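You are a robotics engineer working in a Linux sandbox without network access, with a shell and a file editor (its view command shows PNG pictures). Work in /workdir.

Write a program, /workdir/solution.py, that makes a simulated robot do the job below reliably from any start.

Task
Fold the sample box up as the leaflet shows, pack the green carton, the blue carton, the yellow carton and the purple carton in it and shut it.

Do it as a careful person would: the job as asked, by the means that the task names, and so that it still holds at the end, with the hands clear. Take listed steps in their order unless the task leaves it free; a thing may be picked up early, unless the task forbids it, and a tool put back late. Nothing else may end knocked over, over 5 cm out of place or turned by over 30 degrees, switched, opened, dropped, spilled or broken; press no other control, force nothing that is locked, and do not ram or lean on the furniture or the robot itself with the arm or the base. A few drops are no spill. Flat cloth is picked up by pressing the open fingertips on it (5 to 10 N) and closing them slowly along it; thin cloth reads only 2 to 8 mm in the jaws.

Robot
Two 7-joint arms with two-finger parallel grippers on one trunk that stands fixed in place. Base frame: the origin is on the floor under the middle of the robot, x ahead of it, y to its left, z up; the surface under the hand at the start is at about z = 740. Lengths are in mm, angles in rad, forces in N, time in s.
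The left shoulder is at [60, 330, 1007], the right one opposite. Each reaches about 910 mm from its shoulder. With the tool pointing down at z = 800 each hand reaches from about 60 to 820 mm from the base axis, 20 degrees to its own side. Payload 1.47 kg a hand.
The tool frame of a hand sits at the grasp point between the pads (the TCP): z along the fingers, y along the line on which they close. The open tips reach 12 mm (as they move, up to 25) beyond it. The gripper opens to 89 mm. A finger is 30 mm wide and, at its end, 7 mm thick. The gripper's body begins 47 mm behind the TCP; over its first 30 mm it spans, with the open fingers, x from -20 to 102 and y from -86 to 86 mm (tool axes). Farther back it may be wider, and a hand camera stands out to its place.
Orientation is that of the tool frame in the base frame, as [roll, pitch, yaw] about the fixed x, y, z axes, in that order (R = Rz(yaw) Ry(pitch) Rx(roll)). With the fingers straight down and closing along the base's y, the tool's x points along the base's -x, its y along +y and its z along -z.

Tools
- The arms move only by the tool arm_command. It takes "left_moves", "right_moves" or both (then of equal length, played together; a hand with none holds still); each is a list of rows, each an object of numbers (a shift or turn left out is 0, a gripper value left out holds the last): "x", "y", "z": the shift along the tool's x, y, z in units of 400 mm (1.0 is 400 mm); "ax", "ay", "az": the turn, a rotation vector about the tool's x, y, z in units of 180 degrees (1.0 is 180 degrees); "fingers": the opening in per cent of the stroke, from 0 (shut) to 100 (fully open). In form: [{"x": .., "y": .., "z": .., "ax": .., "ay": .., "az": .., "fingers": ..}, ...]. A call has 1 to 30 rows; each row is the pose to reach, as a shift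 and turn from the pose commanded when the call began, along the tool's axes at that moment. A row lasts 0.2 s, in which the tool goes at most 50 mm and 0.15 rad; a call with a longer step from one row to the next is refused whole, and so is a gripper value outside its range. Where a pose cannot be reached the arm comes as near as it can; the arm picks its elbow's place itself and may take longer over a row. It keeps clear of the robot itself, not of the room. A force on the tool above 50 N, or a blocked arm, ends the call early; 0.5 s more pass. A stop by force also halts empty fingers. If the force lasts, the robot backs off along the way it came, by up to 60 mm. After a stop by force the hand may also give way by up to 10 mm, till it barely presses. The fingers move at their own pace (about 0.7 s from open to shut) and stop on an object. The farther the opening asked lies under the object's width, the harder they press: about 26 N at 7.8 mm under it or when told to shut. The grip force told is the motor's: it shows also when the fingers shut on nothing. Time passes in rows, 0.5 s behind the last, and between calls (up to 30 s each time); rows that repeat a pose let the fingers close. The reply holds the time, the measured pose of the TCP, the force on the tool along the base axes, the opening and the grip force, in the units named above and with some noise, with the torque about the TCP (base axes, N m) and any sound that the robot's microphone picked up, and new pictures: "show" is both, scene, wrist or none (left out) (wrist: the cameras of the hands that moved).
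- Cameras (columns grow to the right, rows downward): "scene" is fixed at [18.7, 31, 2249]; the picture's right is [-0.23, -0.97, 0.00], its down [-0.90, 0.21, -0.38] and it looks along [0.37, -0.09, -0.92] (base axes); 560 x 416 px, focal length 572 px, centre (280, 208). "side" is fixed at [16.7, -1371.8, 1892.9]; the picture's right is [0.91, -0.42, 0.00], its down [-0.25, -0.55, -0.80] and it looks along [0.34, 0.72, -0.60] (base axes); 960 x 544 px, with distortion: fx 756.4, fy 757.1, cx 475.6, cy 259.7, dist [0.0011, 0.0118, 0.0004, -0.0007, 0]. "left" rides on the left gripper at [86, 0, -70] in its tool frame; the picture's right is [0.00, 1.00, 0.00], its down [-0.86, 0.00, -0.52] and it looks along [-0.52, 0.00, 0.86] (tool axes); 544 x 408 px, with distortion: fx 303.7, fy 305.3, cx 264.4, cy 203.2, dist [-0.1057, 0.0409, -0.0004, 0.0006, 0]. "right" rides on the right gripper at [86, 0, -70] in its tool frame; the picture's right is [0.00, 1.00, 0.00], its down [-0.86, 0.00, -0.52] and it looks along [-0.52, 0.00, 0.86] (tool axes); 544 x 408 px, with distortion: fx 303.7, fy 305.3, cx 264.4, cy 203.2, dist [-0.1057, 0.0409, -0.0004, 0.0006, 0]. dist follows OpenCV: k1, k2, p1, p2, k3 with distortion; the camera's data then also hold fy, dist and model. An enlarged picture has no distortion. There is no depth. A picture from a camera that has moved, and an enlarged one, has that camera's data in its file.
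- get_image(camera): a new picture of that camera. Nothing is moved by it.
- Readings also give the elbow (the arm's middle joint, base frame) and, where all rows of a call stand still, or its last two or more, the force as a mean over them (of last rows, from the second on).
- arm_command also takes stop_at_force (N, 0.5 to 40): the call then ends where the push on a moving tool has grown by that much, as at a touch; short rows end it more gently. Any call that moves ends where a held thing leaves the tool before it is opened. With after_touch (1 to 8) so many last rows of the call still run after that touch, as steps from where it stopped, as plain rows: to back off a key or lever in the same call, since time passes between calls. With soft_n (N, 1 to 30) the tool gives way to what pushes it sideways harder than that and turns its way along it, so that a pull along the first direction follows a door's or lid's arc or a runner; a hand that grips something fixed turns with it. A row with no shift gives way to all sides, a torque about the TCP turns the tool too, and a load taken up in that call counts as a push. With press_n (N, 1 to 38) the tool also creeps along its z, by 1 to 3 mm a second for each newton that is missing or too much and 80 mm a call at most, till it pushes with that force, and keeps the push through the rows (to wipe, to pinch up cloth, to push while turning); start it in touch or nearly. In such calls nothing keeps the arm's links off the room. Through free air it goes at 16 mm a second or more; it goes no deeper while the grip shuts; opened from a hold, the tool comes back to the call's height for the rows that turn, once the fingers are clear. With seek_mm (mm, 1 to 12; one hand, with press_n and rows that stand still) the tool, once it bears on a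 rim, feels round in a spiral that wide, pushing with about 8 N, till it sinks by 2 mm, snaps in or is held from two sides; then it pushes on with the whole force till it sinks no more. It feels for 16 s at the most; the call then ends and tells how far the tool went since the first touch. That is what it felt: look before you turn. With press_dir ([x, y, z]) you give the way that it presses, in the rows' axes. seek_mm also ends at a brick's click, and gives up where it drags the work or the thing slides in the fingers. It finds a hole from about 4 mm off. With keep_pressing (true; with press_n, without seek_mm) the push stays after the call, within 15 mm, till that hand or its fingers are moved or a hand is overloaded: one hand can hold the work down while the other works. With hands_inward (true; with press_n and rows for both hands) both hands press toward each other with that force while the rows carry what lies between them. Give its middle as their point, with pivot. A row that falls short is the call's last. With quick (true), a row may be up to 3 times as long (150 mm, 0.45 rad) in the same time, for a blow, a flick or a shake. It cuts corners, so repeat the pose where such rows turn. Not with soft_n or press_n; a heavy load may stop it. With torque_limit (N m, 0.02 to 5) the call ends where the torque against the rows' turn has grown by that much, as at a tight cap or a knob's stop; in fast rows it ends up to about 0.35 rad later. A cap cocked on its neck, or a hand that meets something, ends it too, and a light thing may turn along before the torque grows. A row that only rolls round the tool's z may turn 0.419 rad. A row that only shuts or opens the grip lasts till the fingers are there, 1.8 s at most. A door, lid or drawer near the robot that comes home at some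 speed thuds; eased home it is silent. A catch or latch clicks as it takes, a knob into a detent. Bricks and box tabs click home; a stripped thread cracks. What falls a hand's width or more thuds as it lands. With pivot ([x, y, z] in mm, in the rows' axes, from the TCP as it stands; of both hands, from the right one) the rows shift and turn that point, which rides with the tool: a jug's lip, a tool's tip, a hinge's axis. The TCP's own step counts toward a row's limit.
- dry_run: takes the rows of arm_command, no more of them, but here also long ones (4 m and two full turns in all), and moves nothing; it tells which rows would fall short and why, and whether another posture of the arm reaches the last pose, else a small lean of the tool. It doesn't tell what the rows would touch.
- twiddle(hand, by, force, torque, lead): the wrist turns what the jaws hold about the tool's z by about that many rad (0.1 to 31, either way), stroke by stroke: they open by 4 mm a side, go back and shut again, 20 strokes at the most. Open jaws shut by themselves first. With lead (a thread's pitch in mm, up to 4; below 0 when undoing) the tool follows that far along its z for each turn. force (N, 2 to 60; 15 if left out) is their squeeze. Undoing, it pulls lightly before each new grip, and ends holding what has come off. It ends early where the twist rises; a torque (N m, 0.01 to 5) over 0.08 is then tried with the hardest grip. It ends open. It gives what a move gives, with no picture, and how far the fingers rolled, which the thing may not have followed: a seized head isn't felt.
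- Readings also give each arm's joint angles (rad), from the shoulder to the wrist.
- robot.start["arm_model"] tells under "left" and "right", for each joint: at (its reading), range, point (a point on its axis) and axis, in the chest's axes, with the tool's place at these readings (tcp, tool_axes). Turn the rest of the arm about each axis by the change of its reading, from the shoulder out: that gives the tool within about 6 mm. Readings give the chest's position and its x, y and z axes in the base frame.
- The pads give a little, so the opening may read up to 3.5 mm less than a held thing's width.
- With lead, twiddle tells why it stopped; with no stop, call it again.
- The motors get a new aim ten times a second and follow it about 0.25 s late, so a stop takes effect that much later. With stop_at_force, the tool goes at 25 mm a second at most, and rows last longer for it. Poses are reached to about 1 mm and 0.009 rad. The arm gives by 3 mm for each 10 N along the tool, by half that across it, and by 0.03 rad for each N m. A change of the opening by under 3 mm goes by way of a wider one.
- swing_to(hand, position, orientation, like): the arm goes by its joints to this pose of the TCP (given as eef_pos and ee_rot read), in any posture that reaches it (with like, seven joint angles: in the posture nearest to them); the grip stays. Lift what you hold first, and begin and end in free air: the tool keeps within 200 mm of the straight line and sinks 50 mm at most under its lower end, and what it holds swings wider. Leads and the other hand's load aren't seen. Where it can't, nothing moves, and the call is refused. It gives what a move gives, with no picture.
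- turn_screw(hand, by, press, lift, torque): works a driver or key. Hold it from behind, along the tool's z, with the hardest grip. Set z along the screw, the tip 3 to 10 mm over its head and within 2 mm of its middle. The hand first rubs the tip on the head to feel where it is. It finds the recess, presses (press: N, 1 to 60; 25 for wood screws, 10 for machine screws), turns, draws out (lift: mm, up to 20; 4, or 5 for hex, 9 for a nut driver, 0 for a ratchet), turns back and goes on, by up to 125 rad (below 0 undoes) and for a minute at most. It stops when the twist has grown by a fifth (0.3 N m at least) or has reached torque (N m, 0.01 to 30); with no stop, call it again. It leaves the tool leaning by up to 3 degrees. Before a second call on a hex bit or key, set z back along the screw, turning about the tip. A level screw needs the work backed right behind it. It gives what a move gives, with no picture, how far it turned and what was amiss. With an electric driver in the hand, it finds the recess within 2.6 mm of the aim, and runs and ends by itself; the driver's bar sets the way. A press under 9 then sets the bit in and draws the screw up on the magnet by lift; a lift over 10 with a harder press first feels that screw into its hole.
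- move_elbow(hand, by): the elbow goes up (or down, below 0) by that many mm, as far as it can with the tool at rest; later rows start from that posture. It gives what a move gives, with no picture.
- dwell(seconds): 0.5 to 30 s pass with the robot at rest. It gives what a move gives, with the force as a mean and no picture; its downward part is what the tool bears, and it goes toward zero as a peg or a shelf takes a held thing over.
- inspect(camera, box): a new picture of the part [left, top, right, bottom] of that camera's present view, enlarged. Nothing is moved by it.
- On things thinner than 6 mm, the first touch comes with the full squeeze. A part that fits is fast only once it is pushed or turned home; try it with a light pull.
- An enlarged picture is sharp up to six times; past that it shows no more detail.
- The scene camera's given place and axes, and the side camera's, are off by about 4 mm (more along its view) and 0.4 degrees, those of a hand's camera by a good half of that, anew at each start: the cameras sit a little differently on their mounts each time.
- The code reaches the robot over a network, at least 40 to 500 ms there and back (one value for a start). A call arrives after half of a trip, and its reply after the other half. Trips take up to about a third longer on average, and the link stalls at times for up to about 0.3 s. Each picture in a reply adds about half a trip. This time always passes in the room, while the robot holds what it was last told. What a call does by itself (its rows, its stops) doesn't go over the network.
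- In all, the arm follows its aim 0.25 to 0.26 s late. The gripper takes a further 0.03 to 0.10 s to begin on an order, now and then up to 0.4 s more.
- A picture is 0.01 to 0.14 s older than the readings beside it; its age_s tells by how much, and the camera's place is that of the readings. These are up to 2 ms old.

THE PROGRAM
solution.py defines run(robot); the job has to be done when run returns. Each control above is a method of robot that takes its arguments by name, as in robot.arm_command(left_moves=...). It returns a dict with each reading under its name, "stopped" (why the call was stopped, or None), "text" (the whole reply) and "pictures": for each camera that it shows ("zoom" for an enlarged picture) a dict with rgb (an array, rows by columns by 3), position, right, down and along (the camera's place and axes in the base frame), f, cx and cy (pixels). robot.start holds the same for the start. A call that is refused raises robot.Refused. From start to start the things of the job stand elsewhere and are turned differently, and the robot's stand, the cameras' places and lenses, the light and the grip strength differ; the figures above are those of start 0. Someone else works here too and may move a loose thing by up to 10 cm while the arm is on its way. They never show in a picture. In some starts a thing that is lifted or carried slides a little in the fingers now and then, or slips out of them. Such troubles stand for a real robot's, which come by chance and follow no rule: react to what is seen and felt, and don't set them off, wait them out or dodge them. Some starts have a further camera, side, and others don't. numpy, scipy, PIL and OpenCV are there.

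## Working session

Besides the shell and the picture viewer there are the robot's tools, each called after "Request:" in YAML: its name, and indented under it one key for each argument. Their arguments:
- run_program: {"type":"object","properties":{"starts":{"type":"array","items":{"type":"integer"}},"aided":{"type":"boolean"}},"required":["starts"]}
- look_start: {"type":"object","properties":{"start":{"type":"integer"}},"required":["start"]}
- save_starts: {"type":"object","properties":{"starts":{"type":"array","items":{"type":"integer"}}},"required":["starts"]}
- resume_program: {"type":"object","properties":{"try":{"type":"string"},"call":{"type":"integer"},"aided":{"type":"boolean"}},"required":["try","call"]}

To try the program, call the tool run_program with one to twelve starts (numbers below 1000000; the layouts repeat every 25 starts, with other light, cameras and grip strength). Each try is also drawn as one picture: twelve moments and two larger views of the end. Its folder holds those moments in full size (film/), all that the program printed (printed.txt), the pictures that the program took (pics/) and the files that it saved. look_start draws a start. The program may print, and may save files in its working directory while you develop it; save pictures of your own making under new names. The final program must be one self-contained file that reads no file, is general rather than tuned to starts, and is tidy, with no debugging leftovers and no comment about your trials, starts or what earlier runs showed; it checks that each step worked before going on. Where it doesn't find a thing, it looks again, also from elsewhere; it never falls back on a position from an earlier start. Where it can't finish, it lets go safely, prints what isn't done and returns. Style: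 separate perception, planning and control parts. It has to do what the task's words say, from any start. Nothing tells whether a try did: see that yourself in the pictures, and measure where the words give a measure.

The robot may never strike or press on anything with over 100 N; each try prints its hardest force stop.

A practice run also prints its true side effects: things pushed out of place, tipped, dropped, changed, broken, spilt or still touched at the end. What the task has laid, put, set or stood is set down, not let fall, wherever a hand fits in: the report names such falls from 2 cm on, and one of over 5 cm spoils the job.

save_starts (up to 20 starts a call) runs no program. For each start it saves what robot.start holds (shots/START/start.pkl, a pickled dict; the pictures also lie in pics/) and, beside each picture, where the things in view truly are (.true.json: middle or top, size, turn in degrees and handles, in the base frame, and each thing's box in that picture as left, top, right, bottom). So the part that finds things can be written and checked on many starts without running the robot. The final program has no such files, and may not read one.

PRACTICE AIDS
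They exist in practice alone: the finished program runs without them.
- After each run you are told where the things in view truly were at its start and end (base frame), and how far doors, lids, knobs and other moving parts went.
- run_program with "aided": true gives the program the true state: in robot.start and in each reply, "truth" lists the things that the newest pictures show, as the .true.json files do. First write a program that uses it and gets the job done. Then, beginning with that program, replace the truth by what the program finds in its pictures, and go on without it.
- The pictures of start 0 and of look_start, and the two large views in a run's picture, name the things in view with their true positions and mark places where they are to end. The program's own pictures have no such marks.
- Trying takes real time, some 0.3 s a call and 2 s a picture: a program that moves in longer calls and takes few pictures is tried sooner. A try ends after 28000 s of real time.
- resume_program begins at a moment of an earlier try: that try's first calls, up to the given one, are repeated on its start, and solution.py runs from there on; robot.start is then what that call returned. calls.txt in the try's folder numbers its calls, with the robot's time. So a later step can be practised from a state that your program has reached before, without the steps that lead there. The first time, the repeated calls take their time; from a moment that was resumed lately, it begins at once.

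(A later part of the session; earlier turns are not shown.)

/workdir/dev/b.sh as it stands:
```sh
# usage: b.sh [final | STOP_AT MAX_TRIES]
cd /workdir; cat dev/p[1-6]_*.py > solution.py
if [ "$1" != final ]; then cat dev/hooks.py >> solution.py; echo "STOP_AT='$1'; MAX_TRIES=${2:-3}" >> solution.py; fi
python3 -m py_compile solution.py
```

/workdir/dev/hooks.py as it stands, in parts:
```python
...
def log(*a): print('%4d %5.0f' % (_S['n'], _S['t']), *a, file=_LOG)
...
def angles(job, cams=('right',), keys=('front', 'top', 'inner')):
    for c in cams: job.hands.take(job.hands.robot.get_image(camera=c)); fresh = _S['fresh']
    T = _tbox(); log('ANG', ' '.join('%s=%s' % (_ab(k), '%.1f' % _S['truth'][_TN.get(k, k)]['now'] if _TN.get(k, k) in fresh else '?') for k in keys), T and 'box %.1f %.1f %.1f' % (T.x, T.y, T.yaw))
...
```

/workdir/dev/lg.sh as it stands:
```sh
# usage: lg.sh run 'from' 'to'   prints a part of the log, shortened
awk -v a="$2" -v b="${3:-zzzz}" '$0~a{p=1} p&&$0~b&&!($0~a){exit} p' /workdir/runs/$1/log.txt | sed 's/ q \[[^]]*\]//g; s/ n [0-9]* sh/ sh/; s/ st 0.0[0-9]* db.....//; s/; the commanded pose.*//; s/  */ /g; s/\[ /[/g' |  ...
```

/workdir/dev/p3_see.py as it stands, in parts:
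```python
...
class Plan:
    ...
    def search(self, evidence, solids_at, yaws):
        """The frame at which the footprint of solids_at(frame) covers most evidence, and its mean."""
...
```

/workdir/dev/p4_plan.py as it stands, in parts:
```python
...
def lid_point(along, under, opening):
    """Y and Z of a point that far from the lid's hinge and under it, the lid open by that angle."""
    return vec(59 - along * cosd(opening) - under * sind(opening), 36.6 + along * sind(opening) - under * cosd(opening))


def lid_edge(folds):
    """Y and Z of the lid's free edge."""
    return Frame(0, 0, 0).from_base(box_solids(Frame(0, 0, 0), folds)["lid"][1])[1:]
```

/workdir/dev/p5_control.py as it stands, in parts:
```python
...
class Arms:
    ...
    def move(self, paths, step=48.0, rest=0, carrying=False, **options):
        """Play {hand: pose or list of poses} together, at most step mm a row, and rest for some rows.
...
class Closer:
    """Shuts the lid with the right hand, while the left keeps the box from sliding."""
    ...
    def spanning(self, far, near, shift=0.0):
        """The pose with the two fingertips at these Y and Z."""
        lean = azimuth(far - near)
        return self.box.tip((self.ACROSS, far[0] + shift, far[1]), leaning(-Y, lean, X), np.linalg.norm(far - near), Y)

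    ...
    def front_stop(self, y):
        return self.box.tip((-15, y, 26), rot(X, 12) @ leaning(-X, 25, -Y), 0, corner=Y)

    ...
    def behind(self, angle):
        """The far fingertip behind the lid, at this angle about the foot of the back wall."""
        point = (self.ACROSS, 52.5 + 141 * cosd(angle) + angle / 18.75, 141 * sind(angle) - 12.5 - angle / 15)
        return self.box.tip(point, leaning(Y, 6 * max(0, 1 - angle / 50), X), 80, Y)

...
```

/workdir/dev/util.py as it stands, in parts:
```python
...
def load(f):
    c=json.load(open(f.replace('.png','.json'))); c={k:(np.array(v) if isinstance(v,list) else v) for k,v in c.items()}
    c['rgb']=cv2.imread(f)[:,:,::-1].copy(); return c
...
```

```bash
cd /workdir && W=200 sh dev/lg.sh 049_start3 'STEP shut' | head -70; grep -h "_pick/pick" runs/04[689]_*/log.txt | sed 's/.* w \([0-9.]*\) .*/\1/' | sort -n | uniq -c | awk '$2<80{printf "%s:%s ", $2,$1}'
```

```text
 263 586 STEP shut 0
 264 590 . shut/retire R tip [306. 98.6 188.3] F [0.5 0.5 -0.3] w 88.6
 265 596 . approach/travel L tip [-36. -86.4 53.1] F [0.9 0. -0.6] w 0.0 R tip [21.1 188.6 28.7] F [0.3 0.2 0.8] w 79.9
 266 597 . approach/travel L tip [-36. -86.3 53.2] F [0.1 0. -0.1] w 0.0 R tip [21.1 188.5 28.8] F [0.2 -0.8 -0.6] w 79.9
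 267 597 GLANCE mat 95 card 14217 ratio 0.007
 268 601 . shut/swing_over L tip [-14.5 -76.5 22. ] F [0.1 -2. 0.7] w 0.0 R tip [21.9 150.5 29. ] F [-0.1 3. 1.4] w 80.5
 269 604 . shut/swing_over R tip [21.9 27.3 121.9] F [-0.4 0.9 0.1] w 79.9
 270 606 . shut/swing_over R tip [21.9 -32. 98.9] F [3.2 3.1 9.8] w 63.6
 271 609 . shut/swing_over R tip [22.4 14.5 165.6] F [0. 0. 0.4] w 61.9
 271 609 SETBACK the lid is caught on its way down
 272 610 . back_off L tip [-14.2 -76.3 21.4] F [-0.6 -0.3 0. ] w 11.9
 273 612 . back_off L tip [-13.7 -75.9 91.6] F [-0.8 0.4 0.2] w 11.9
 274 613 . back_off R tip [22.2 14.6 168.7] F [0.3 0.6 -0.1] w 74.2
 275 613 . back_off R tip [22.2 14.6 168.7] F [0.9 0.4 -0.4] w 74.2
 276 620 . back_off/retire L tip [-353.6 69.5 188.8] F [0.3 0.7 0.7] w 88.8 R tip [304.8 97. 187.9] F [0.3 -1.1 0.2] w 88.7
 276 620 STEP shut 1
 277 622 . sight/travel R tip [67.5 28.7 246. ] F [-0.6 -0.9 0.2] w 88.7
 278 622 SEE ok at 402 -20 -93.4 moved [-0.2 0.3 -0.7] err [1.1 -1.1 -0.1] sh 0.91 wt=92/86 iw=86/92 bw=18/29 lid=40/29
 279 627 . hold/travel L tip [-50.7 138.2 14.4] F [0.7 0. 0.5] w 0.0
 280 629 . hold_lid/hold L tip [-51.9 139.8 5.9] F [0.3 0.9 17.3] w 0.0
 281 631 . hold/bear L tip [-51.9 139.9 5.4] F [-2.1 -0.8 27.5] w 0.0
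 282 632 . sight/travel (l F [-1.9 -1.1 28. ]) R tip [54.9 96.3 247. ] F [-0. 0.3 1.2] w 88.7
 283 632 SEE UNSURE at 403 -37 -85.9 moved [1.3 -16.4 7.5] err [-0.1 56.3 -0.1] sh 0.26 st 0.435 db 14.95 fl=49/3 ls=95/90 lw=96/102 rw=96/99
 284 634 . sight/travel (l F [-1.2 -0.8 27.2]) R tip [107.6 45.2 280.4] F [0.1 0.6 0.2] w 88.7
 285 634 SEE UNSURE at 403 -37 -85.6 moved [1.5 -16.7 7.7] err [-0.3 56.5 0.1] sh 0.26 st 0.433 db 14.94 fl=49/2 ls=95/90 lw=96/102 rw=96/99
 285 634 SETBACK the box is not where it was
 286 636 . back_off/release L tip [-51.9 136.6 18.5] F [0.5 0. 0.1] w 0.0
 287 637 . back_off L tip [-51.8 136.6 17.6] F [-0.5 -0.9 -0.1] w 12.0
 288 639 . back_off L tip [-52.7 136.7 90.3] F [0.2 1. -0.1] w 12.0
 289 640 . back_off R tip [107.3 46.2 280.5] F [-0.7 -0.5 -0.6] w 88.7
 290 641 . back_off R tip [107.3 46.2 280.5] F [-1. -0.5 0.3] w 88.7
 291 644 . back_off/retire L tip [-354.7 62.9 189.9] F [0.4 -0.8 -0.9] w 88.6 R tip [305.3 103. 188.8] F [0.2 0. 1. ] w 88.7
 292 647 . survey/travel L tip [-278.4 -54.8 414. ] F [-0.8 -0.1 -0.4] w 88.6 R tip [241.6 -23.9 414.3] F [0.2 -0.3 -0.2] w 88.7
 295 649 . survey/travel L tip [-304.5 71.4 408.6] F [-0.2 0.3 1.3] w 88.6 R tip [256. 103.1 407.2] F [-0.7 -0. -0.4] w 88.7
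 297 649 SEE UNSURE at 346 -41 -85.4 moved [9.9 -1.4 2. ] err [-0.4 -1.2 0.4] sh 0.40 lw=96/102
 298 651 . back_off L tip [-304.6 71.1 408.8] F [-0.8 0.2 -0.9] w 88.6
 299 651 . back_off L tip [-304.6 71.1 408.8] F [-0.1 -0. -0.3] w 88.6
 300 652 . back_off R tip [256. 103.1 407.3] F [0.4 0.2 -1. ] w 88.7
 301 653 . back_off R tip [256. 103.1 407.3] F [-0.4 0.9 -0.3] w 88.7
 302 655 . back_off/retire L tip [-353.9 60. 188.8] F [-0.5 -1.1 -0.6] w 88.6 R tip [302.4 100.3 188.4] F [0.2 -0.8 0. ] w 88.7
 303 658 . survey/travel L tip [-155.3 72. 415.2] F [0.8 -0.1 -0.3] w 88.6 R tip [102.7 89.6 414.2] F [-0.6 -1. 0.2] w 88.7
 306 660 . survey/travel L tip [-270.4 173.7 388.3] F [0.3 -0.6 -0.1] w 88.6 R tip [208.9 199.5 390.6] F [-0.3 -0.2 -0.2] w 88.7
 308 660 SEE ok at 347 -42 -85.8 moved [14.7 -1.7 1.5] err [0.5 -0.4 0.2] sh 0.57 lid=0/9 fl=49/20 lw=96/102
 308 660 STEP shut 3
 309 664 . sight/retire L tip [-361.1 166.3 189. ] F [0.4 0.4 -0.6] w 88.6
 310 666 . sight/travel R tip [66.1 35.5 246.3] F [-0.7 -0. -0.3] w 88.7
 311 666 SEE ok at 347 -43 -85.4 moved [0.3 -1. 0.5] err [1. -0.1 0.4] sh 0.65 wt=92/86 iw=86/92 bw=0/7 lid=14/9 fl=49/20
 312 669 . align/retire R tip [298.9 114.2 189.5] F [0.8 -0.1 0.2] w 88.7
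 313 670 . align/retire R tip [298.4 114.1 189.7] F [0.6 0.5 -0.7] w 88.7
 314 672 . retire/swing swing_to R tip [297.1 115.5 188.9] F [-0.4 0.7 -0.2] w 88.7
 315 676 . tow/travel L tip [-1. -56.4 46.2] F [-0.5 -0.5 -0.8] w 29.6
 316 677 . align/tow L tip [-0.7 -55.6 26.9] F [-0. -0.6 -1. ] w 29.6
 317 678 . align/tow L tip [-0.4 -55.7 26.4] F [-0.8 0.2 0.4] w 10.2
 318 680 . align/tow L tip [-21.3 9.3 26.4] F [0.2 -1.7 0.9] w 9.7
 319 681 . align/tow L tip [-21.5 9.2 26.4] F [-0.2 -0.5 -0.6] w 24.1
 320 682 . align/tow L tip [-22. 9. 51.3] F [0.2 -0.3 -0.3] w 24.1
 321 686 . sight/retire L tip [-349.9 76.5 189.1] F [0.7 0.5 0.7] w 88.6
 322 688 . sight/travel R tip [67.4 21.9 246.9] F [0.2 -0.2 -0.7] w 88.7
 323 688 SEE ok at 409 -20 -89.9 moved [-0.3 -0.5 0.1] err [0.4 -1.1 0.3] sh 0.89 wt=92/86 iw=86/93 bw=0/8 lid=14/9
 324 693 . hold/travel L tip [-51.7 137.2 15.8] F [-0.3 0.5 0. ] w 0.0
 325 695 . hold_lid/hold L tip [-51.6 138. 5.5] F [-2.4 -3.3 19.8] w 0.0
 326 696 . hold/bear L tip [-51.7 137.9 5.4] F [-4.1 -4.1 28.8] w 0.0
 327 698 . sight/travel (l F [-3. -4. 29.]) R tip [51.4 90.9 247.5] F [-0. -0.6 0.2] w 88.7
 328 698 SEE ok at 414 -20 -90.0 moved [4.6 0.7 -0.1] err [-0. 3.1 0. ] sh 0.97 iw=86/93 fl=49/20 ls=95/90 lw=96/102 rw=96/99
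 329 701 . fold_over/travel (l F [-4.1 -3.9 28.5]) R tip [117.8 155.3 40.2] F [-0.3 -0.6 0.2] w 45.0
 330 706 . fold_up/fold_over (l F [-4.4 -4.5 29.8]) R tip [56.5 155.4 8.5] F [0.3 0.4 2.8] w 45.0
 331 712 . fold_over/wait dwell (l F [-3.8 -3.6 27.4]) (r F [-0.4 -0.1 3.1])
 332 715 . fold_up/fold_over (l F [-3.1 -3.4 28.2]) R tip [101.1 154.2 57.5] F [1.1 0. -0.3] w 45.0
 333 717 . sight/travel (l F [-4.5 -4. 27.7]) R tip [51.7 89.8 246.8] F [-0.1 0.2 0.2] w 88.4
 334 717 SEE ok at 415 -20 -90.1 moved [0.5 -0.1 -0.1] err [0.2 3.6 -0. ] sh 0.97 iw=86/93 fl=49/20 ls=95/90 lw=96/102 rw=96/103
40.0:2 40.1:2 58.0:2 61.0:1 61.1:1 61.8:1 61.9:1 62.0:1 62.2:3 69.5:2 69.6:2 69.7:9 69.8:30 69.9:64 70.0:99 70.1:71 70.2:38 70.3:12 70.4:8 70.5:2 70.6:2 71.1:2 71.6:2 72.8:2 72.9:4 
```

```bash
cd /workdir && for r in runs/04[689]_*; do echo -n "$r: "; awk '/STEP shut/{p=1} p&&/shut\/swing_over|shut\/bring_over|shut\/over|shut\//{print}' $r/log.txt | sed 's/ q \[[^]]*\]//g; s/  */ /g; s/\[ /[/g' | grep -E "R tip \[2[0-9.]* -(3[0-9]|2[0-9]|4[0-9]|5[0-9]|6[0-9]|7[0-9])" | head -2 | sed 's/.*R tip//' | tr '\n' '|'; echo; done | grep '\['; ls runs/049_start3 runs/049_start3/film; grep SEE runs/049_start3/log.txt | sed -n '18,34p' | cut -c1-220
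```

```text
runs/046_start15:  [23.5 -37.1 95.7] F [-0. 0.4 0.6] w 62.6| [24.1 -51.1 71. ] F [0.2 0.9 0.9] w 62.6|
runs/046_start3:  [20.9 -36.9 93.5] F [-0.9 0.8 0.6] w 62.5| [20.8 -51.2 69.3] F [-0.4 0.7 1.5] w 62.5|
runs/046_start4:  [22.6 -37.5 92.6] F [-0.2 0.4 1.4] w 62.5| [23. -53.7 68.8] F [0.4 0.6 1.2] w 62.5|
runs/046_start5:  [20.3 -29.7 104.1] F [2.5 4.8 14.2] w 63.9| [20.7 -29.8 98.9] F [3.7 4.1 13.8] w 63.9|
runs/046_start7:  [21.7 -37.5 92.6] F [-0.2 1. 1. ] w 62.2| [21.4 -52.3 68.5] F [0.3 1.1 1.2] w 62.2|
runs/046_start8:  [22.4 -37.5 93.4] F [0. -0.9 1.6] w 62.5| [21.4 -51.8 69.4] F [-0.2 -0.4 1.1] w 62.1|
runs/046_start9:  [22. -36.7 94.5] F [-0.7 2.1 2.1] w 62.7| [22.5 -52.1 70.4] F [0.1 1.3 1. ] w 62.6|
runs/048_start1:  [21.2 -36.4 93.8] F [0.2 -0.2 2.7] w 62.1| [21.5 -51.6 69. ] F [0.2 0.1 1.5] w 62.1|
runs/048_start11:  [22. -36.8 92.5] F [-0. 1. 0.6] w 62.1| [21.6 -50.8 70. ] F [0.3 1. 1.3] w 62.1|
runs/048_start12:  [23.2 -36.6 94.2] F [0.2 1.7 0.8] w 62.5| [21.7 -51.3 69.9] F [0.3 -0.4 2.5] w 62.5|
runs/048_start14:  [21.2 -33.8 97.4] F [2.9 1.8 7.7] w 63.2| [22.4 -51.3 68.8] F [-0.9 0.6 1.6] w 62.2|
runs/048_start16:  [21.4 -37. 92.7] F [-1.4 1.5 0.7] w 62.3| [22.2 -52.4 68.3] F [-0.8 0.9 2.2] w 62.3|
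runs/048_start17:  [22.4 -38. 93. ] F [0.3 1.1 2.3] w 62.4| [22.6 -53. 69.6] F [0.2 1.2 0.5] w 62.4|
runs/048_start2:  [22.7 -36.5 94.6] F [0.2 -0.6 1.7] w 62.6| [22.7 -51.1 69.1] F [-1.9 0.6 0.8] w 62.6|
runs/048_start20:  [22.2 -36.4 92.9] F [0.5 0.9 0.8] w 62.3| [21.4 -51.5 68.1] F [-0.2 0.3 1.4] w 62.3|
runs/048_start22:  [23.8 -35.7 94.5] F [0.9 1.8 1.5] w 62.8| [22.7 -50.8 70. ] F [0.2 1.2 1.5] w 62.6|
runs/048_start5:  [21.4 -36.6 93.2] F [-0.9 0.6 0.7] w 62.6| [21.1 -50.6 69. ] F [-0.9 -0.4 1.6] w 62.6|
runs/048_start6:  [20.1 -37.8 90.8] F [-0.5 0.4 0.9] w 62.4| [20.7 -52.4 66.2] F [3. 2.9 1.9] w 62.0|
runs/049_start10:  [22.6 -35.8 92. ] F [0.6 1.4 2.2] w 62.3| [23.8 -50.9 68.8] F [0.5 0.3 1.7] w 62.3|
runs/049_start15:  [21.4 -33.6 98.3] F [2.3 2.7 6.9] w 63.3| [22.5 -51.2 69.1] F [-0.2 1.2 0.2] w 62.2|
runs/049_start19:  [21.7 -36.3 93.2] F [-0.4 1.1 1.4] w 62.5| [21.5 -51.1 68.4] F [-1. -0.8 2.8] w 62.5|
runs/049_start3:  [21.9 -32. 98.9] F [3.2 3.1 9.8] w 63.6| [21.3 -37.6 93.1] F [-0.1 -0.6 2.5] w 61.9|
runs/049_start7:  [22.2 -36.9 93.9] F [-0.8 0.6 1.7] w 62.5| [21.8 -52.6 69.5] F [-1.3 1. 1.7] w 62.5|
runs/049_start3:
calls.txt
film
film.png
log.txt
pics
printed.txt
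rec.pkl
solution.py

runs/049_start3/film:
00_0s.png
01_42s.png
02_64s.png
03_105s.png
04_137s.png
05_200s.png
06_255s.png
07_355s.png
08_441s.png
09_609s.png
10_715s.png
11_829s.png
 173   411 SEE ok at 403 -20 -92.9 moved [ 0.5 -0.1  0.1] err [0.5 0.1 0.2] n 86 sh 0.96 st 0.001 db 0.53 iw=86/92 bw=0/9 lid=0/12 ls=95/90 rw=96/99
 179   425 SEE ok at 403 -21 -92.7 moved [-0.3 -0.8  0.2] err [ 0.8 -0.2  0.4] n 72 sh 0.95 st 0.000 db 0.60 iw=86/92 bw=0/9 lid=0/12 lw=-1/1
 187   452 SEE ok at 403 -21 -92.8 moved [ 0.3 -0.1 -0.1] err [1.  0.1 0.3] n 89 sh 0.97 st 0.000 db 0.49 iw=86/92 bw=0/9 lid=0/12 lw=96/102
 193   463 SEE ok at 402 -21 -92.5 moved [-1.3 -0.2  0.3] err [ 0.9 -1.2  0.4] n 235 sh 0.85 st 0.001 db 0.19 wt=92/86 iw=86/92 bw=6/10 lid=16/16
 203   480 SEE ok at 402 -21 -92.4 moved [ 0.2 -0.1  0. ] err [ 1.1 -0.9  0.3] n 230 sh 0.83 st 0.000 db 0.18 wt=92/86 iw=86/92 bw=4/10 lid=18/? ls=95/90 lw=96/102
 211   493 SEE ok at 402 -20 -92.8 moved [-0.3  0.8 -0.4] err [ 0.8 -1.1 -0.1] n 211 sh 0.93 st 0.004 db 0.19 wt=92/86 iw=86/92 bw=6/? lid=17/? ls=95/90
 220   512 SEE ok at 402 -21 -92.5 moved [ 0.3 -1.   0.4] err [ 1.4 -0.9  0.3] n 231 sh 0.84 st 0.003 db 0.19 wt=92/86 iw=86/92 bw=5/10 lid=18/? ls=95/90 lw=96/102
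 228   524 SEE ok at 402 -20 -92.9 moved [-0.4  0.9 -0.4] err [ 0.9 -1.2 -0.1] n 207 sh 0.92 st 0.014 db 0.20 wt=92/86 iw=86/92 bw=6/? lid=17/? ls=95/90
 238   544 SEE ok at 402 -20 -92.8 moved [-0.1  0.3  0.1] err [ 0.5 -1.4 -0. ] n 257 sh 0.92 st 0.014 db 0.15 wt=92/86 iw=86/92 bw=5/10 lid=20/? ls=95/90
 246   557 SEE ok at 402 -21 -92.6 moved [ 0.7 -0.7  0.2] err [ 0.8 -0.7  0.2] n 209 sh 0.93 st 0.010 db 0.20 wt=92/86 iw=86/92 bw=5/10 lid=14/16
 255   574 SEE ok at 401 -20 -92.8 moved [-0.8  1.  -0.2] err [ 0.2 -1.5 -0.1] n 257 sh 0.92 st 0.019 db 0.15 wt=92/86 iw=86/92 bw=5/10 lid=20/? ls=95/90
 263   586 SEE ok at 402 -21 -92.6 moved [ 0.6 -0.7  0.2] err [ 0.6 -1.   0.2] n 201 sh 0.90 st 0.013 db 0.21 wt=92/86 iw=86/92 bw=6/10 lid=14/16
 278   622 SEE ok at 402 -20 -93.4 moved [-0.2  0.3 -0.7] err [ 1.1 -1.1 -0.1] n 343 sh 0.91 st 0.013 db 0.14 wt=92/86 iw=86/92 bw=18/29 lid=40/29
 283   632 SEE UNSURE at 403 -37 -85.9 moved [  1.3 -16.4   7.5] err [-0.1 56.3 -0.1] n 22 sh 0.26 st 0.435 db 14.95 fl=49/3 ls=95/90 lw=96/102 rw=96/99
 285   634 SEE UNSURE at 403 -37 -85.6 moved [  1.5 -16.7   7.7] err [-0.3 56.5  0.1] n 40 sh 0.26 st 0.433 db 14.94 fl=49/2 ls=95/90 lw=96/102 rw=96/99
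 297   649 SEE UNSURE at 346 -41 -85.4 moved [ 9.9 -1.4  2. ] err [-0.4 -1.2  0.4] n 270 sh 0.40 st 0.041 db 0.25 lw=96/102
 308   660 SEE ok at 347 -42 -85.8 moved [14.7 -1.7  1.5] err [ 0.5 -0.4  0.2] n 286 sh 0.57 st 0.049 db 0.25 lid=0/9 fl=49/20 lw=96/102
```

```bash
cd /workdir && cat > /tmp/a.py <<'E'
import pickle,glob,re
for r in sorted(glob.glob('runs/04[689]_*')):
    L=open(r+'/log.txt').read()
    m=re.search(r'^ *(\d+) +\d+ STEP shut',L,re.M)
    if not m: continue
    n=int(m.group(1)); rec=pickle.load(open(r+'/rec.pkl','rb')); T={}
    for x in rec:
        if x[0]=='view' and x[1]<=n: T.update(x[5])
    f=re.findall(r'R tip \[ *2\d\.\d* +-[23]\d\.\d* +\d+\.\d* *\] F (\[[^]]*\])',L[m.start():])
    see=[l for l in L[:m.start()].split('\n') if 'SEE' in l][-1]
    print(r[5:],' '.join('%s=%.0f'%(''.join(w[0] for w in k.split()),T[k]['now']) for k in ('left side','right side','left back ear','right back ear','left front ear','right front ear','left lid wing','right lid wing','back wall','lid','lid flap') if k in T), f[:1], re.search(r'err \[[^]]*\]',see).group(0))
E
python3 /tmp/a.py
```

```text
046_start15 ls=91 rs=91 lbe=93 rbe=90 lfe=89 rfe=89 llw=96 rlw=92 bw=12 l=15 lf=51 ['[-0.   0.4  0.6]'] err [-0.1 -0.8 -0.9]
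046_start3 ls=90 rs=90 lbe=92 rbe=90 lfe=89 rfe=89 llw=92 rlw=93 bw=12 l=15 lf=51 ['[-0.9  0.8  0.6]'] err [ 1.5 -1.  -0.2]
046_start4 ls=90 rs=91 lbe=92 rbe=90 lfe=89 rfe=89 llw=92 rlw=94 bw=12 l=15 lf=51 ['[-0.2  0.4  1.4]'] err [ 0.7 -0.4 -0. ]
046_start5 ls=90 rs=90 lbe=90 rbe=90 lfe=89 rfe=89 llw=94 rlw=94 bw=11 l=15 lf=54 ['[ 2.5  4.8 14.2]'] err [ 1.3 -0.6  0.2]
046_start7 ls=92 rs=90 lbe=90 rbe=91 lfe=89 rfe=89 llw=93 rlw=92 bw=12 l=14 lf=53 ['[-0.2  1.   1. ]'] err [ 2.1 -1.4 -0.2]
046_start8 ls=91 rs=91 lbe=90 rbe=90 lfe=89 rfe=89 llw=94 rlw=95 bw=11 l=14 lf=52 ['[ 0.  -0.9  1.6]'] err [ 0.1  1.3 -0.3]
046_start9 ls=91 rs=90 lbe=95 rbe=90 lfe=89 rfe=89 llw=96 rlw=91 bw=12 l=12 lf=52 ['[-0.7  2.1  2.1]'] err [1.8 1.1 0.1]
048_start1 ls=90 rs=91 lbe=90 rbe=90 lfe=89 rfe=89 llw=101 rlw=99 bw=11 l=14 lf=45 ['[ 0.2 -0.2  2.7]'] err [-0.4 -0.1  0.3]
048_start11 ls=90 rs=90 lbe=90 rbe=91 lfe=89 rfe=89 llw=99 rlw=101 bw=11 l=13 lf=45 ['[-0.   1.   0.6]'] err [-0.4 -0.1  0.3]
048_start12 ls=90 rs=90 lbe=91 rbe=90 lfe=89 rfe=89 llw=101 rlw=100 bw=10 l=13 lf=44 ['[0.2 1.7 0.8]'] err [-0.9  0.4  0.2]
048_start14 ls=90 rs=91 lbe=91 rbe=91 lfe=89 rfe=89 llw=99 rlw=101 bw=10 l=15 lf=44 ['[2.9 1.8 7.7]'] err [-1.7  0.1  0.2]
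048_start16 ls=90 rs=90 lbe=91 rbe=91 lfe=89 rfe=89 llw=100 rlw=100 bw=11 l=12 lf=45 ['[-1.4  1.5  0.7]'] err [ 0.2 -0.5 -0. ]
048_start17 ls=90 rs=90 lbe=90 rbe=91 lfe=89 rfe=89 llw=101 rlw=100 bw=25 l=1 lf=47 ['[0.3 1.1 2.3]'] err [2.4 0.4 0.5]
048_start2 ls=90 rs=90 lbe=92 rbe=94 lfe=89 rfe=89 llw=101 rlw=102 bw=11 l=13 lf=46 ['[ 0.2 -0.6  1.7]'] err [-0.1 -0.9  0.2]
048_start20 ls=91 rs=90 lbe=92 rbe=92 lfe=89 rfe=89 llw=102 rlw=102 bw=16 l=0 lf=47 ['[0.5 0.9 0.8]'] err [ 0.6 -0.3  0.2]
048_start22 ls=91 rs=91 lbe=90 rbe=89 lfe=89 rfe=89 llw=102 rlw=100 bw=19 l=19 lf=46 ['[0.9 1.8 1.5]'] err [ 0.4 -0.2 -0. ]
048_start5 ls=90 rs=90 lbe=90 rbe=91 lfe=89 rfe=89 llw=94 rlw=98 bw=11 l=14 lf=46 ['[-0.9  0.6  0.7]'] err [-0.  -0.5 -0.1]
048_start6 ls=90 rs=92 lbe=92 rbe=92 lfe=89 rfe=89 llw=98 rlw=102 bw=11 l=14 lf=48 ['[-0.5  0.4  0.9]'] err [-0.6 -0.7  0.5]
049_start10 ls=92 rs=91 lbe=96 rbe=92 lfe=89 rfe=89 llw=98 rlw=96 bw=11 l=10 lf=45 ['[0.6 1.4 2.2]'] err [ 1.7 -1.6  0.4]
049_start15 ls=91 rs=90 lbe=96 rbe=92 lfe=89 rfe=89 llw=100 rlw=100 bw=10 l=16 lf=47 ['[2.3 2.7 6.9]'] err [ 1.  -0.5 -0.1]
049_start19 ls=91 rs=91 lbe=92 rbe=91 lfe=89 rfe=89 llw=99 rlw=99 bw=10 l=14 lf=47 ['[-0.4  1.1  1.4]'] err [ 1.  -1.2 -0.5]
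049_start3 ls=90 rs=91 lbe=90 rbe=91 lfe=89 rfe=89 llw=102 rlw=99 bw=10 l=16 lf=46 ['[3.2 3.1 9.8]'] err [ 0.6 -1.   0.2]
049_start7 ls=91 rs=91 lbe=92 rbe=92 lfe=89 rfe=89 llw=101 rlw=100 bw=10 l=15 lf=47 ['[-0.8  0.6  1.7]'] err [ 0.8 -1.  -0.1]
```

View /workdir/runs/049_start3/film/09_609s.png

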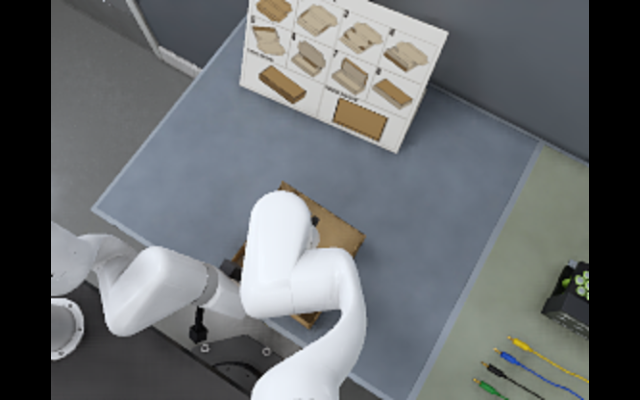

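```bash
cd /workdir && cat > /tmp/e.py <<'E'
def experiment(job,hands):
    c=Closer(hands,job.box,lid_edge(job.folds)); job.box=job.box
    def over(opening,along=86):
        far = lid_point(along, -1.5, opening)
        return c.spanning(far, far - (62, 0))
    A=lambda: angles(job,('left','scene','right')[2:],keys=('back','lid','flap'))
    arc=[a for a in (20, 25, 32, 40, 48, 56, 64, 72, 80, 86) if a > c.first]
    hands.move({"left": [c.front_stop(-70), c.front_stop(-62)], "right": [hands.aim["right"], c.behind(c.first)]}, step=6)
    hands.move({"right": [c.behind(a) for a in arc]}, step=22, rest=1)
    A()
    for e in (80,70,60,50,45,40,30):
        hands.move({"right": over(e)}, step=12, rest=1); A()
E
python3 dev/rx.py 049_start3 267 /tmp/e.py
```

```text
(no output)
```

Request:
resume_program:
  try: "049_start3"
  call: 267
  aided: true

```text
start 3: the program ran to its end; ended at 604 s after 17 calls; force stops 2, the hardest at 59 N; side effects: purple carton was let fall 3 cm into its place; picture: runs/050_start3/film.png
truly, at the start (base frame, mm): sample box middle [452.0, 17.0, 742.0], turned -110.0 degrees; green carton middle [474.0, 304.0, 750.0], turned -178.0 degrees; sample box inside top [454.0, 16.0, 743.0], turned -110.0 degrees; blue carton middle [613.0, 238.0, 750.0], turned -61.0 degrees; yellow carton middle [584.0, -167.0, 753.0], turned -137.0 degrees; purple carton middle [642.0, -291.0, 750.0], turned -169.0 degrees; sample box right back ear middle [481.0, -125.0, 742.0], turned to 0.0 degrees (shut 90.0, open 0.0); sample box right side middle [409.0, -100.0, 742.0], turned to -0.0 degrees (shut 90.0, open 0.0); sample box right lid wing middle [554.0, -142.0, 741.0], turned to -0.1 degrees (shut 90.0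, open 0.0); sample box right front ear middle [337.0, -73.0, 742.0], turned to -0.0 degrees (shut 90.0, open 0.0); sample box back wall middle [524.0, -10.0, 742.0], turned to -0.0 degrees (shut 90.0, open 0.0); sample box lid middle [591.0, -34.0, 742.0], turned to -0.0 degrees (shut 90.0, open 0.0); sample box front wall middle [380.0, 43.0, 742.0], turned to 0.0 degrees (shut 90.0, open 0.0); sample box wall top middle [361.0, 51.0, 742.0], turned to 0.0 degrees (shut 90.0, open 0.0); sample box left front ear middle [423.0, 160.0, 742.0], turned to 0.0 degrees (shut 90.0, open 0.0); sample box inner wall middle [341.0, 58.0, 742.0], turned to 0.0 degrees (shut 90.0, open 0.0)
truly, at the end (base frame, mm): sample box middle [414.0, -23.0, 741.0], turned -88.0 degrees; green carton middle [474.0, 304.0, 750.0], turned -178.0 degrees; sample box inside top [416.0, -23.0, 743.0], turned -88.0 degrees; blue carton middle [613.0, 238.0, 750.0], turned -61.0 degrees; yellow carton middle [428.0, -69.0, 753.0], turned 177.0 degrees; purple carton middle [382.0, -63.0, 753.0], turned 175.0 degrees; sample box wall top middle [316.0, -26.0, 742.0], turned to 3.3 degrees (shut 90.0, open 0.0); sample box front wall middle [337.0, -25.0, 742.0], turned to 0.1 degrees (shut 90.0, open 0.0); sample box inner wall middle [296.0, -26.0, 743.0], turned to -1.3 degrees (shut 90.0, open 0.0); sample box left front ear middle [333.0, 99.0, 742.0], turned to 0.1 degrees (shut 90.0, open 0.0); sample box right front ear middle [358.0, -109.0, 758.0], turned to 83.2 degrees (shut 90.0, open 0.0); sample box left side middle [410.0, 101.0, 742.0], turned to 0.2 degrees (shut 90.0, open 0.0); sample box right side middle [417.0, -128.0, 759.0], turned to 92.6 degrees (shut 90.0, open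 0.0); sample box right back ear middle [472.0, -107.0, 758.0], turned to 90.3 degrees (shut 90.0, open 0.0); sample box back wall middle [491.0, -20.0, 741.0], turned to 0.0 degrees (shut 90.0, open 0.0); sample box left back ear middle [486.0, 103.0, 742.0], turned to 0.4 degrees (shut 90.0, open 0.0)
truly, parts that move: sample box right back ear turns from 90 (shut) to 0 (open) degrees: 0 at the start, -74.4 to 170.1 on the way, 90.3 at the end; sample box right side turns from 90 (shut) to 0 (open) degrees: -0 at the start, -0 to 159.1 on the way, 92.6 at the end; sample box right lid wing turns from 90 (shut) to 0 (open) degrees: -0.1 at the start, -0.1 to -0 on the way, 0 at the end; sample box right front ear turns from 90 (shut) to 0 (open) degrees: -0 at the start, -74.5 to 170.2 on the way, 83.2 at the end; sample box back wall turns from 90 (shut) to 0 (open) degrees: -0 at the start, -0 to 0.2 on the way, 0 at the end; sample box lid turns from 90 (shut) to 0 (open) degrees: -0 at the start, -0.1 to -0 on the way, 0 at the end; sample box front wall turns from 90 (shut) to 0 (open) degrees: 0 at the start, 0 to 1 on the way, 0.1 at the end; sample box wall top turns from 90 (shut) to 0 (open) degrees: 0 at the start, -1.3 to 3.3 on the way, 3.3 at the end
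```

```bash
cd /workdir && W=210 sh dev/lg.sh 049_start24 'STEP fold_front  0' 'STEP fold_front  2' | grep -v "^ *[0-9]* [0-9]* ! " | sed 's/(l F [^)]*) //'; for r in runs/04[89]_*; do echo -n "${r#runs/}: "; awk '/STEP fold_front  0/{p=1} /STEP fold_front  1|STEP fold_back/{p=0} p&&/fold_front\/roll_front/' $r/log.txt | sed 's/.*R tip//; s/ q \[.*//; s/.* F \[ *[^ ]* *\([^ ]*\) *\([^ ]*\) *\] w /\1,\2,w/' | tr '\n' ' '; echo; done
```

```text
 116 294 STEP fold_front 0
 117 297 . fold_front/bear L tip [-39.3 21.2 3. ] F [-1.3 -4. 34.2] w 0.0
 118 302 . raise_front/travel R tip [45. -117.4 21.1] F [0.1 -0.1 0.8] w 56.4
 119 305 . fold_front/raise_front R tip [45.6 -107.6 -1.7] F [1.3 -5.9 0. ] w 58.0
 120 311 . fold_front/raise_front R tip [45.3 2.5 39.5] F [-0.2 -2.7 4.9] w 57.8
 121 313 . fold_front/raise_front R tip [45.3 2.5 39.5] F [0.2 -2.3 5.6] w 57.8
 122 315 . fold_front/raise_front R tip [44.9 -62.8 100.6] F [0.3 -0.1 0.6] w 56.5
 123 319 . sight/travel R tip [65.6 -0.8 244.3] F [0.5 0.3 -1.1] w 88.3
 124 319 SEE ok at 495 -23 -87.8 moved [3.2 0.2 1. ] err [1.4 0.2 0.9] sh 0.65 fw=59/50 wt=29/40 ls=99/88 lfe=91/97
 125 324 . roll_front/travel R tip [48.5 -120.7 50. ] F [0.6 0.2 -0.8] w 50.3
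 126 331 . fold_front/roll_front R tip [49.9 -49.3 14. ] F [-0.2 3.5 5.3] w 40.0
 127 332 . fold_front/roll_front R tip [49.7 -52.5 14.9] F [0.6 1.2 14.1] w 26.6
 128 334 . fold_front/roll_front R tip [49.8 -53.5 15.2] F [-1.5 7.3 8.9] w 25.6
 129 335 . fold_front/roll_front R tip [49.8 -55.7 15.1] F [-3.1 12.1 3.8] w 25.4
 130 336 . fold_front/roll_front R tip [49.5 -58.5 15.2] F [-2.8 14. 1.3] w 25.4
 131 338 . fold_front/roll_front R tip [49.8 -62. 15.2] F [-4.6 16.8 -1.9] w 25.4
 132 339 . fold_front/roll_front R tip [49.5 -65. 15.4] F [-5. 16.4 -5.3] w 25.4
 133 341 . fold_front/roll_front R tip [49.6 -64.3 17.8] F [0. 0.8 2.4] w 38.2
 134 343 . fold_front/roll_front R tip [51.4 -68.1 69.8] F [0.2 0.2 -0.3] w 44.0
 135 347 . sight/travel R tip [64. -3.3 243.1] F [-0.3 0. 0. ] w 88.7
 136 347 SEE ok at 488 -23 -91.2 moved [-7. -0.7 -3.3] err [-0.2 0.7 0.7] sh 0.86 fw=58/52 wt=32/55 iw=60/35 ls=99/91
 136 347 NOT DONE fold_front 
 136 347 STEP fold_front 1
 137 349 . fold_front/bear L tip [-37.8 21.2 3.1] F [2. -5.4 33. ] w 0.0
 138 353 . roll_front/travel R tip [49.6 -95.2 43.6] F [0.2 -0.8 -0.4] w 38.0
 139 359 . fold_front/roll_front R tip [49.3 -52.8 10.7] F [-0.4 -3.8 3.4] w 39.1
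 140 360 . fold_front/roll_front R tip [49.2 -57.1 11.3] F [-0.4 -3.8 7.7] w 27.5
 141 361 . fold_front/roll_front R tip [49.4 -57.4 11.1] F [-1.4 3.3 2.7] w 28.4
 142 363 . fold_front/roll_front R tip [48.8 -60. 15.4] F [1.5 0.3 9.5] w 10.3
 143 364 . fold_front/roll_front R tip [49. -57.1 14.1] F [2.7 -9.6 15.8] w 6.1
 144 366 . fold_front/roll_front R tip [49. -56.8 13.9] F [4.4 -13.9 26.2] w 6.1
 145 367 . fold_front/roll_front R tip [48.4 -56.3 10.8] F [3.8 -15.1 29.2] w 6.1
 146 368 . fold_front/roll_front R tip [47.4 -56. 7.4] F [3.5 -13.9 29.3] w 6.1
 147 370 . fold_front/roll_front R tip [47.4 -55.7 6.3] F [3.8 -13.9 34.3] w 6.1
 148 372 . fold_front/roll_front R tip [47.3 -56.7 5.9] F [0.3 -2.9 -0.1] w 18.6
 149 374 . fold_front/roll_front R tip [50.7 -55.9 69.3] F [0. -0.8 -0.4] w 21.3
 150 376 . seat_front/travel R tip [50.1 -52.3 44.8] F [0.6 1.2 -0.2] w 0.0
 151 378 . fold_front/seat_front R tip [50.1 -54.3 35.2] F [0.6 0. -0.3] w 0.0
 152 380 . fold_front/seat_front R tip [49.7 -54.1 31.8] F [0.1 -0.8 -0.7] w 0.0
 153 381 . fold_front/seat_front R tip [49.7 -54.6 29.1] F [-0.3 0.1 -0.7] w 0.0
 154 383 . fold_front/seat_front R tip [51.1 -54.5 50.5] F [0.7 -0.5 -1. ] w 0.0
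 155 386 . sight/travel R tip [66.2 2. 245.1] F [-0.1 -1.1 -0.5] w 88.7
 156 386 SEE ok at 490 -22 -90.9 moved [2.5 1.5 0.2] err [-0.2 0.1 0.1] sh 0.90 fw=53/41 wt=40/28 iw=2/33 ls=99/91
 156 386 NOT DONE fold_front 
048_start1: 3.3,5.7,w38.6 -5.6,13.9,w13.8 -2.6,10.,w9.7 -5.2,20.3,w9.7 -8.4,30.5,w9.7 -7.7,37.3,w9.7 -0.4,-0.1,w21.7 -0.9,-0.9,w21.7 
048_start10: 2.9,5.5,w39.2 -0.1,11.5,w14.6 2.5,6.9,w9.4 0.4,20.4,w9.4 -2.3,26.,w9.4 -0.2,28.9,w9.4 0.3,0.,w21.3 0.,0.1,w21.3 
048_start11: 3.3,5.6,w38.0 -3.5,14.5,w18.2 1.2,11.,w14.0 -3.3,11.5,w9.2 -5.9,24.1,w9.2 -6.3,29.3,w9.2 0.8,0.2,w21.2 0.5,-0.2,w21.2 
048_start12: 4.,5.4,w38.8 2.4,14.7,w25.0 4.8,13.5,w19.8 7.8,11.2,w13.2 -4.9,18.,w9.0 -8.3,25.8,w9.5 -10.2,34.,w9.5 -1.,-0.7,w21.7 0.6,0.4,w21.7 
048_start14: 4.7,6.4,w40.0 1.7,21.6,w25.0 8.,16.7,w25.0 11.9,11.6,w23.7 5.2,12.6,w13.3 -9.4,27.,w10.2 -13.1,38.,w10.2 -0.5,-0.8,w22.4 0.5,-0.1,w22.4 
048_start16: 4.,6.4,w38.9 6.1,12.6,w25.4 9.4,9.4,w24.5 10.7,6.6,w23.1 11.2,6.5,w13.1 -9.9,19.1,w9.8 -11.5,28.1,w9.8 0.4,-0.1,w21.6 0.7,0.8,w21.6 
048_start17: 3.,5.3,w38.8 -0.3,15.1,w23.6 -3.,13.5,w13.6 -8.3,18.7,w9.7 -10.2,28.3,w9.7 -13.2,34.6,w9.7 1.2,0.1,w21.2 0.2,0.8,w21.2 
048_start2: 2.3,6.7,w39.5 2.7,10.8,w26.0 6.4,6.4,w24.6 9.6,5.5,w20.7 11.9,0.7,w13.0 -9.9,16.1,w9.6 -11.3,26.6,w9.6 -13.4,33.3,w9.8 -0.7,0.2,w21.5 -0.1,0.,w21.5 
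048_start20: 2.8,6.,w38.9 -5.2,15.4,w18.1 -0.1,12.1,w14.0 -3.1,11.8,w9.1 -4.8,21.5,w9.1 -4.5,27.9,w9.4 -5.6,29.2,w9.4 0.9,0.2,w21.3 -0.4,0.7,w21.3 
048_start22: 2.7,5.3,w39.1 3.,11.8,w24.1 1.,12.7,w14.3 -5.,16.8,w9.6 -8.5,28.5,w9.6 -11.7,37.2,w9.6 0.6,-0.8,w21.5 0.6,0.4,w21.5 
048_start5: 3.5,5.6,w38.8 0.3,10.5,w21.8 1.3,10.3,w13.2 -4.,15.4,w9.8 -6.7,22.8,w9.8 -9.2,28.3,w9.8 -10.9,35.,w9.8 -0.,-0.3,w22.4 -0.2,-0.1,w22.4 
048_start6: 4.1,6.,w39.2 0.4,14.8,w24.4 0.1,14.4,w14.1 -5.8,16.3,w9.4 -8.3,26.,w9.4 -10.,30.4,w9.4 0.1,-0.1,w21.0 0.,-0.2,w21.0 
049_start10: 3.3,4.5,w38.6 -1.3,10.4,w14.5 1.7,7.,w9.6 -1.1,18.9,w9.6 -1.8,25.7,w9.6 -1.9,28.8,w9.6 1.1,0.,w21.0 -0.2,0.3,w21.0 
049_start13: 3.7,4.8,w39.6 4.2,13.5,w23.9 5.1,13.2,w18.9 6.6,12.5,w13.5 -6.8,18.7,w9.5 -10.1,29.1,w9.5 -12.4,35.,w9.5 -0.,0.2,w21.1 -0.2,-1.5,w21.1 
049_start15: 4.1,7.1,w38.3 1.5,13.1,w20.7 1.9,9.6,w13.7 -1.,10.6,w9.5 -4.7,20.,w9.5 -8.,26.9,w9.5 -11.1,34.7,w9.5 0.1,-1.1,w21.2 -0.2,-0.4,w21.2 
049_start17: 3.6,5.6,w39.0 1.1,12.9,w23.2 -0.1,14.6,w13.8 -7.7,19.,w9.3 -8.,26.3,w9.3 -12.1,35.7,w9.7 -0.8,-0.3,w21.3 -0.1,-0.5,w21.3 
049_start18: 3.4,5.3,w38.9 0.4,13.4,w23.8 4.,13.4,w17.6 8.6,7.6,w13.3 -5.6,18.5,w9.7 -7.7,25.7,w9.7 -10.4,30.8,w9.7 -0.5,0.9,w21.6 -0.3,0.4,w21.6 
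049_start19: 3.9,5.1,w39.2 4.2,12.3,w23.2 2.9,15.5,w13.2 -2.7,16.5,w9.6 -5.4,24.5,w9.6 -8.,32.6,w9.6 -0.2,-0.4,w21.5 1.,0.3,w21.5 
049_start22: 3.4,6.5,w38.7 3.5,10.5,w22.2 2.9,11.,w13.8 -2.1,12.7,w9.2 -6.2,25.1,w9.2 -8.3,33.6,w10.0 0.1,1.3,w21.8 -0.1,-0.3,w21.8 
049_start23: 3.3,5.6,w39.1 2.5,14.4,w23.9 2.,12.1,w13.7 -3.7,15.,w9.6 -8.4,29.,w9.6 -10.8,34.9,w9.6 0.3,-0.1,w21.5 0.6,0.1,w21.5 
049_start24: 3.5,5.3,w40.0 1.2,14.1,w26.6 7.3,8.9,w25.6 12.1,3.8,w25.4 14.,1.3,w25.4 16.8,-1.9,w25.4 16.4,-5.3,w25.4 0.8,2.4,w38.2 0.2,-0.3,w44.0 
049_start3: 2.6,5.3,w38.8 -2.9,13.6,w14.0 1.2,8.4,w9.4 -3.3,19.5,w9.4 -5.4,26.4,w9.4 -8.3,34.2,w9.4 -0.8,0.4,w21.3 0.5,0.5,w21.3 
049_start7: 2.8,6.2,w38.2 2.4,12.9,w22.3 1.8,10.8,w13.7 -2.8,13.3,w9.8 -5.9,22.3,w9.8 -8.8,29.5,w9.8 -11.6,35.8,w9.8 0.6,0.6,w22.5 -0.6,-1.3,w22.5 
049_start9: 
```

```bash
cd /workdir && cat > /tmp/a.py <<'E'
import pickle,glob,re
for r in sorted(glob.glob('runs/04[89]_*')):
    L=open(r+'/log.txt').read(); rec=pickle.load(open(r+'/rec.pkl','rb')); out=[]
    for step in ('fold_ears left 0','fold_front  0'):
        m=re.search(r'^ *(\d+) +\d+ STEP '+step,L,re.M)
        n=int(m.group(1))+(9 if 'front' in step else 0); T={}
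        for x in rec:
            if x[0]=='view' and x[1]<=n: T.update(x[5])
        out.append(' '.join('%s=%.0f'%(''.join(w[0] for w in k.split()),T[k]['now']) for k in ('left side','right side','left back ear','right back ear','left front ear','right front ear')[:6 if 'front' in step else 2] if k in T))
    ears=re.findall(r'fold_ears/fold_ear .*?[LR] tip \[ *(\S+) +(\S+) +(\S+) *\] F \[ *(\S+) +(\S+) +(\S+) *\] w (\S+)',L)
    print(r[5:],' | '.join(out),'|',' '.join('%.0f,%.0f,w%.0f'%(float(e[0]),float(e[3]),float(e[6])) for e in ears[1::3][:4]))
E
python3 /tmp/a.py; W=170 sh dev/lg.sh 049_start18 'STEP fold_ears left 0' 'STEP fold_ears right'
```

```text
048_start1 ls=93 rs=93 | ls=88 rs=93 lbe=90 rbe=90 lfe=90 rfe=-42 | -104,0,w11 -104,0,w10 104,-1,w11 105,-1,w11
048_start10 ls=94 rs=93 | ls=92 rs=93 lbe=92 rbe=92 lfe=96 rfe=92 | -105,-1,w10 -104,-0,w9 -92,1,w32 94,0,w33
048_start11 ls=94 rs=94 | ls=88 rs=94 lbe=90 rbe=91 lfe=90 rfe=-43 | -103,1,w10 -102,-0,w11 105,-1,w11 104,-0,w11
048_start12 ls=93 rs=93 | ls=88 rs=93 lbe=91 rbe=91 lfe=92 rfe=-41 | -104,0,w10 -103,0,w11 103,0,w11 103,0,w10
048_start14 ls=94 rs=94 | ls=87 rs=94 lbe=91 rbe=91 lfe=91 rfe=92 | -104,1,w11 -104,0,w11 102,1,w11 103,-1,w11
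048_start16 ls=94 rs=94 | ls=89 rs=94 lbe=91 rbe=92 lfe=90 rfe=-42 | -103,-0,w11 -104,-0,w11 102,-0,w9 104,-0,w11
048_start17 ls=94 rs=94 | ls=86 rs=94 lbe=91 rbe=91 lfe=91 rfe=-42 | -103,-0,w11 -104,0,w11 105,-2,w11 102,0,w11
048_start2 ls=94 rs=94 | ls=89 rs=94 lbe=92 rbe=94 lfe=92 rfe=92 | -104,-0,w9 -104,0,w11 104,-1,w11 104,-0,w11
048_start20 ls=94 rs=94 | ls=89 rs=94 lbe=93 rbe=92 lfe=94 rfe=-44 | -103,-2,w11 -104,-0,w11 104,-0,w11 102,1,w9
048_start22 ls=94 rs=94 | ls=88 rs=94 lbe=90 rbe=93 lfe=95 rfe=-43 | -103,1,w11 -104,0,w11 103,-1,w11 102,2,w9
048_start5 ls=93 rs=93 | ls=89 rs=93 lbe=91 rbe=91 lfe=90 rfe=-42 | -105,0,w12 -103,0,w11 103,0,w10 104,-1,w12
048_start6 ls=93 rs=94 | ls=88 rs=94 lbe=92 rbe=93 lfe=91 rfe=-44 | -104,-0,w11 -102,0,w10 105,-0,w10 102,2,w11
049_start10 ls=94 rs=94 | ls=92 rs=94 lbe=96 rbe=92 lfe=90 rfe=92 | -104,1,w10 -92,-0,w32 -91,-1,w32 93,-0,w32
049_start13 ls=94 rs=94 | ls=89 rs=94 lbe=93 rbe=93 lfe=98 rfe=-43 | -103,-0,w10 -105,-0,w11 -93,1,w32 93,-0,w32
049_start15 ls=93 rs=92 | ls=86 rs=92 lbe=96 rbe=93 lfe=91 rfe=-39 | -103,0,w10 -93,-0,w32 -94,-1,w32 93,-0,w31
049_start17 ls=94 rs=94 | ls=88 rs=93 lbe=90 rbe=90 lfe=92 rfe=-42 | -104,-1,w11 -104,1,w10 103,-1,w11 103,0,w10
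049_start18 ls=94 rs=94 | ls=88 rs=94 lbe=-78 rbe=91 lfe=91 rfe=-43 | -108,-4,w33 -103,-0,w11 105,-0,w12 105,-2,w12
049_start19 ls=93 rs=93 | ls=91 rs=93 lbe=92 rbe=92 lfe=92 rfe=92 | -103,-1,w12 -104,-2,w9 104,-1,w11 103,1,w10
049_start22 ls=94 rs=94 | ls=89 rs=94 lbe=92 rbe=91 lfe=90 rfe=-42 | -104,1,w11 -103,-1,w11 103,-0,w11 102,-2,w11
049_start23 ls=94 rs=94 | ls=88 rs=94 lbe=94 rbe=91 lfe=92 rfe=-42 | -104,1,w11 -103,0,w11 103,-1,w12 103,1,w11
049_start24 ls=94 rs=94 | ls=88 rs=93 lbe=93 rbe=91 lfe=97 rfe=-41 | -105,0,w11 -103,1,w10 -102,1,w11 105,-1,w11
049_start3 ls=93 rs=94 | ls=90 rs=93 lbe=90 rbe=91 lfe=90 rfe=91 | -104,-1,w11 -103,1,w11 103,0,w10 104,-1,w11
049_start7 ls=94 rs=94 | ls=92 rs=94 lbe=92 rbe=92 lfe=92 rfe=93 | -103,-3,w10 -104,-2,w10 103,-0,w11 103,-1,w10
049_start9 ls=94 rs=94 | ls=87 rs=94 lbe=94 rbe=91 lfe=92 rfe=-43 | -104,0,w12 -106,0,w12 104,-0,w10 104,-2,w10
 82 191 STEP fold_ears left 0
 83 195 . fold_ear/travel L tip [-171.4 92.5 6.1] F [0.3 0.4 0. ] w 32.4 (r F [2.5 -2.5 25.3])
 84 199 . fold_ears/fold_ear L tip [-104.9 27.1 6.9] F [-12.6 2.9 -0.4] w 36.4 (r F [3.4 -4.5 25.2])
 85 201 . fold_ears/fold_ear L tip [-107.7 26.4 9. ] F [-3.6 0.6 -2.4] w 32.7 (r F [4.4 -4.1 26.2])
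 86 203 . fold_ears/fold_ear L tip [-93.8 25. 59.7] F [0.2 -0.4 -0.3] w 31.6 (r F [5.3 -3.9 25.5])
 87 206 . fold_ear/travel L tip [-176.6 -88. 8.2] F [-1.1 0.1 0.9] w 31.6 (r F [4.9 -3.4 25.6])
 88 211 . fold_ears/fold_ear L tip [-90.8 -27.6 10.9] F [1. -0. -0.5] w 32.1 (r F [4.2 -3.3 25.8])
 89 213 . fold_ears/fold_ear L tip [-102.6 -28.5 11.2] F [-0.2 -0.6 -0.1] w 11.0 (r F [5. -3. 25.7])
 90 215 . fold_ears/fold_ear L tip [-91.7 -28.6 61.7] F [-0.8 -0.8 0.1] w 31.5 (r F [3.8 -2.7 25. ])
 91 217 . sight/travel L tip [-66.2 9.4 248.2] F [-0.2 0.1 -0.9] w 89.0 (r F [3.5 -3. 25.4])
 92 217 SEE ok at 449 -23 270.0 moved [-0.1 -1.8 -0.1] err [0.6 -0.3 0. ] sh 0.90 ls=90/88
```

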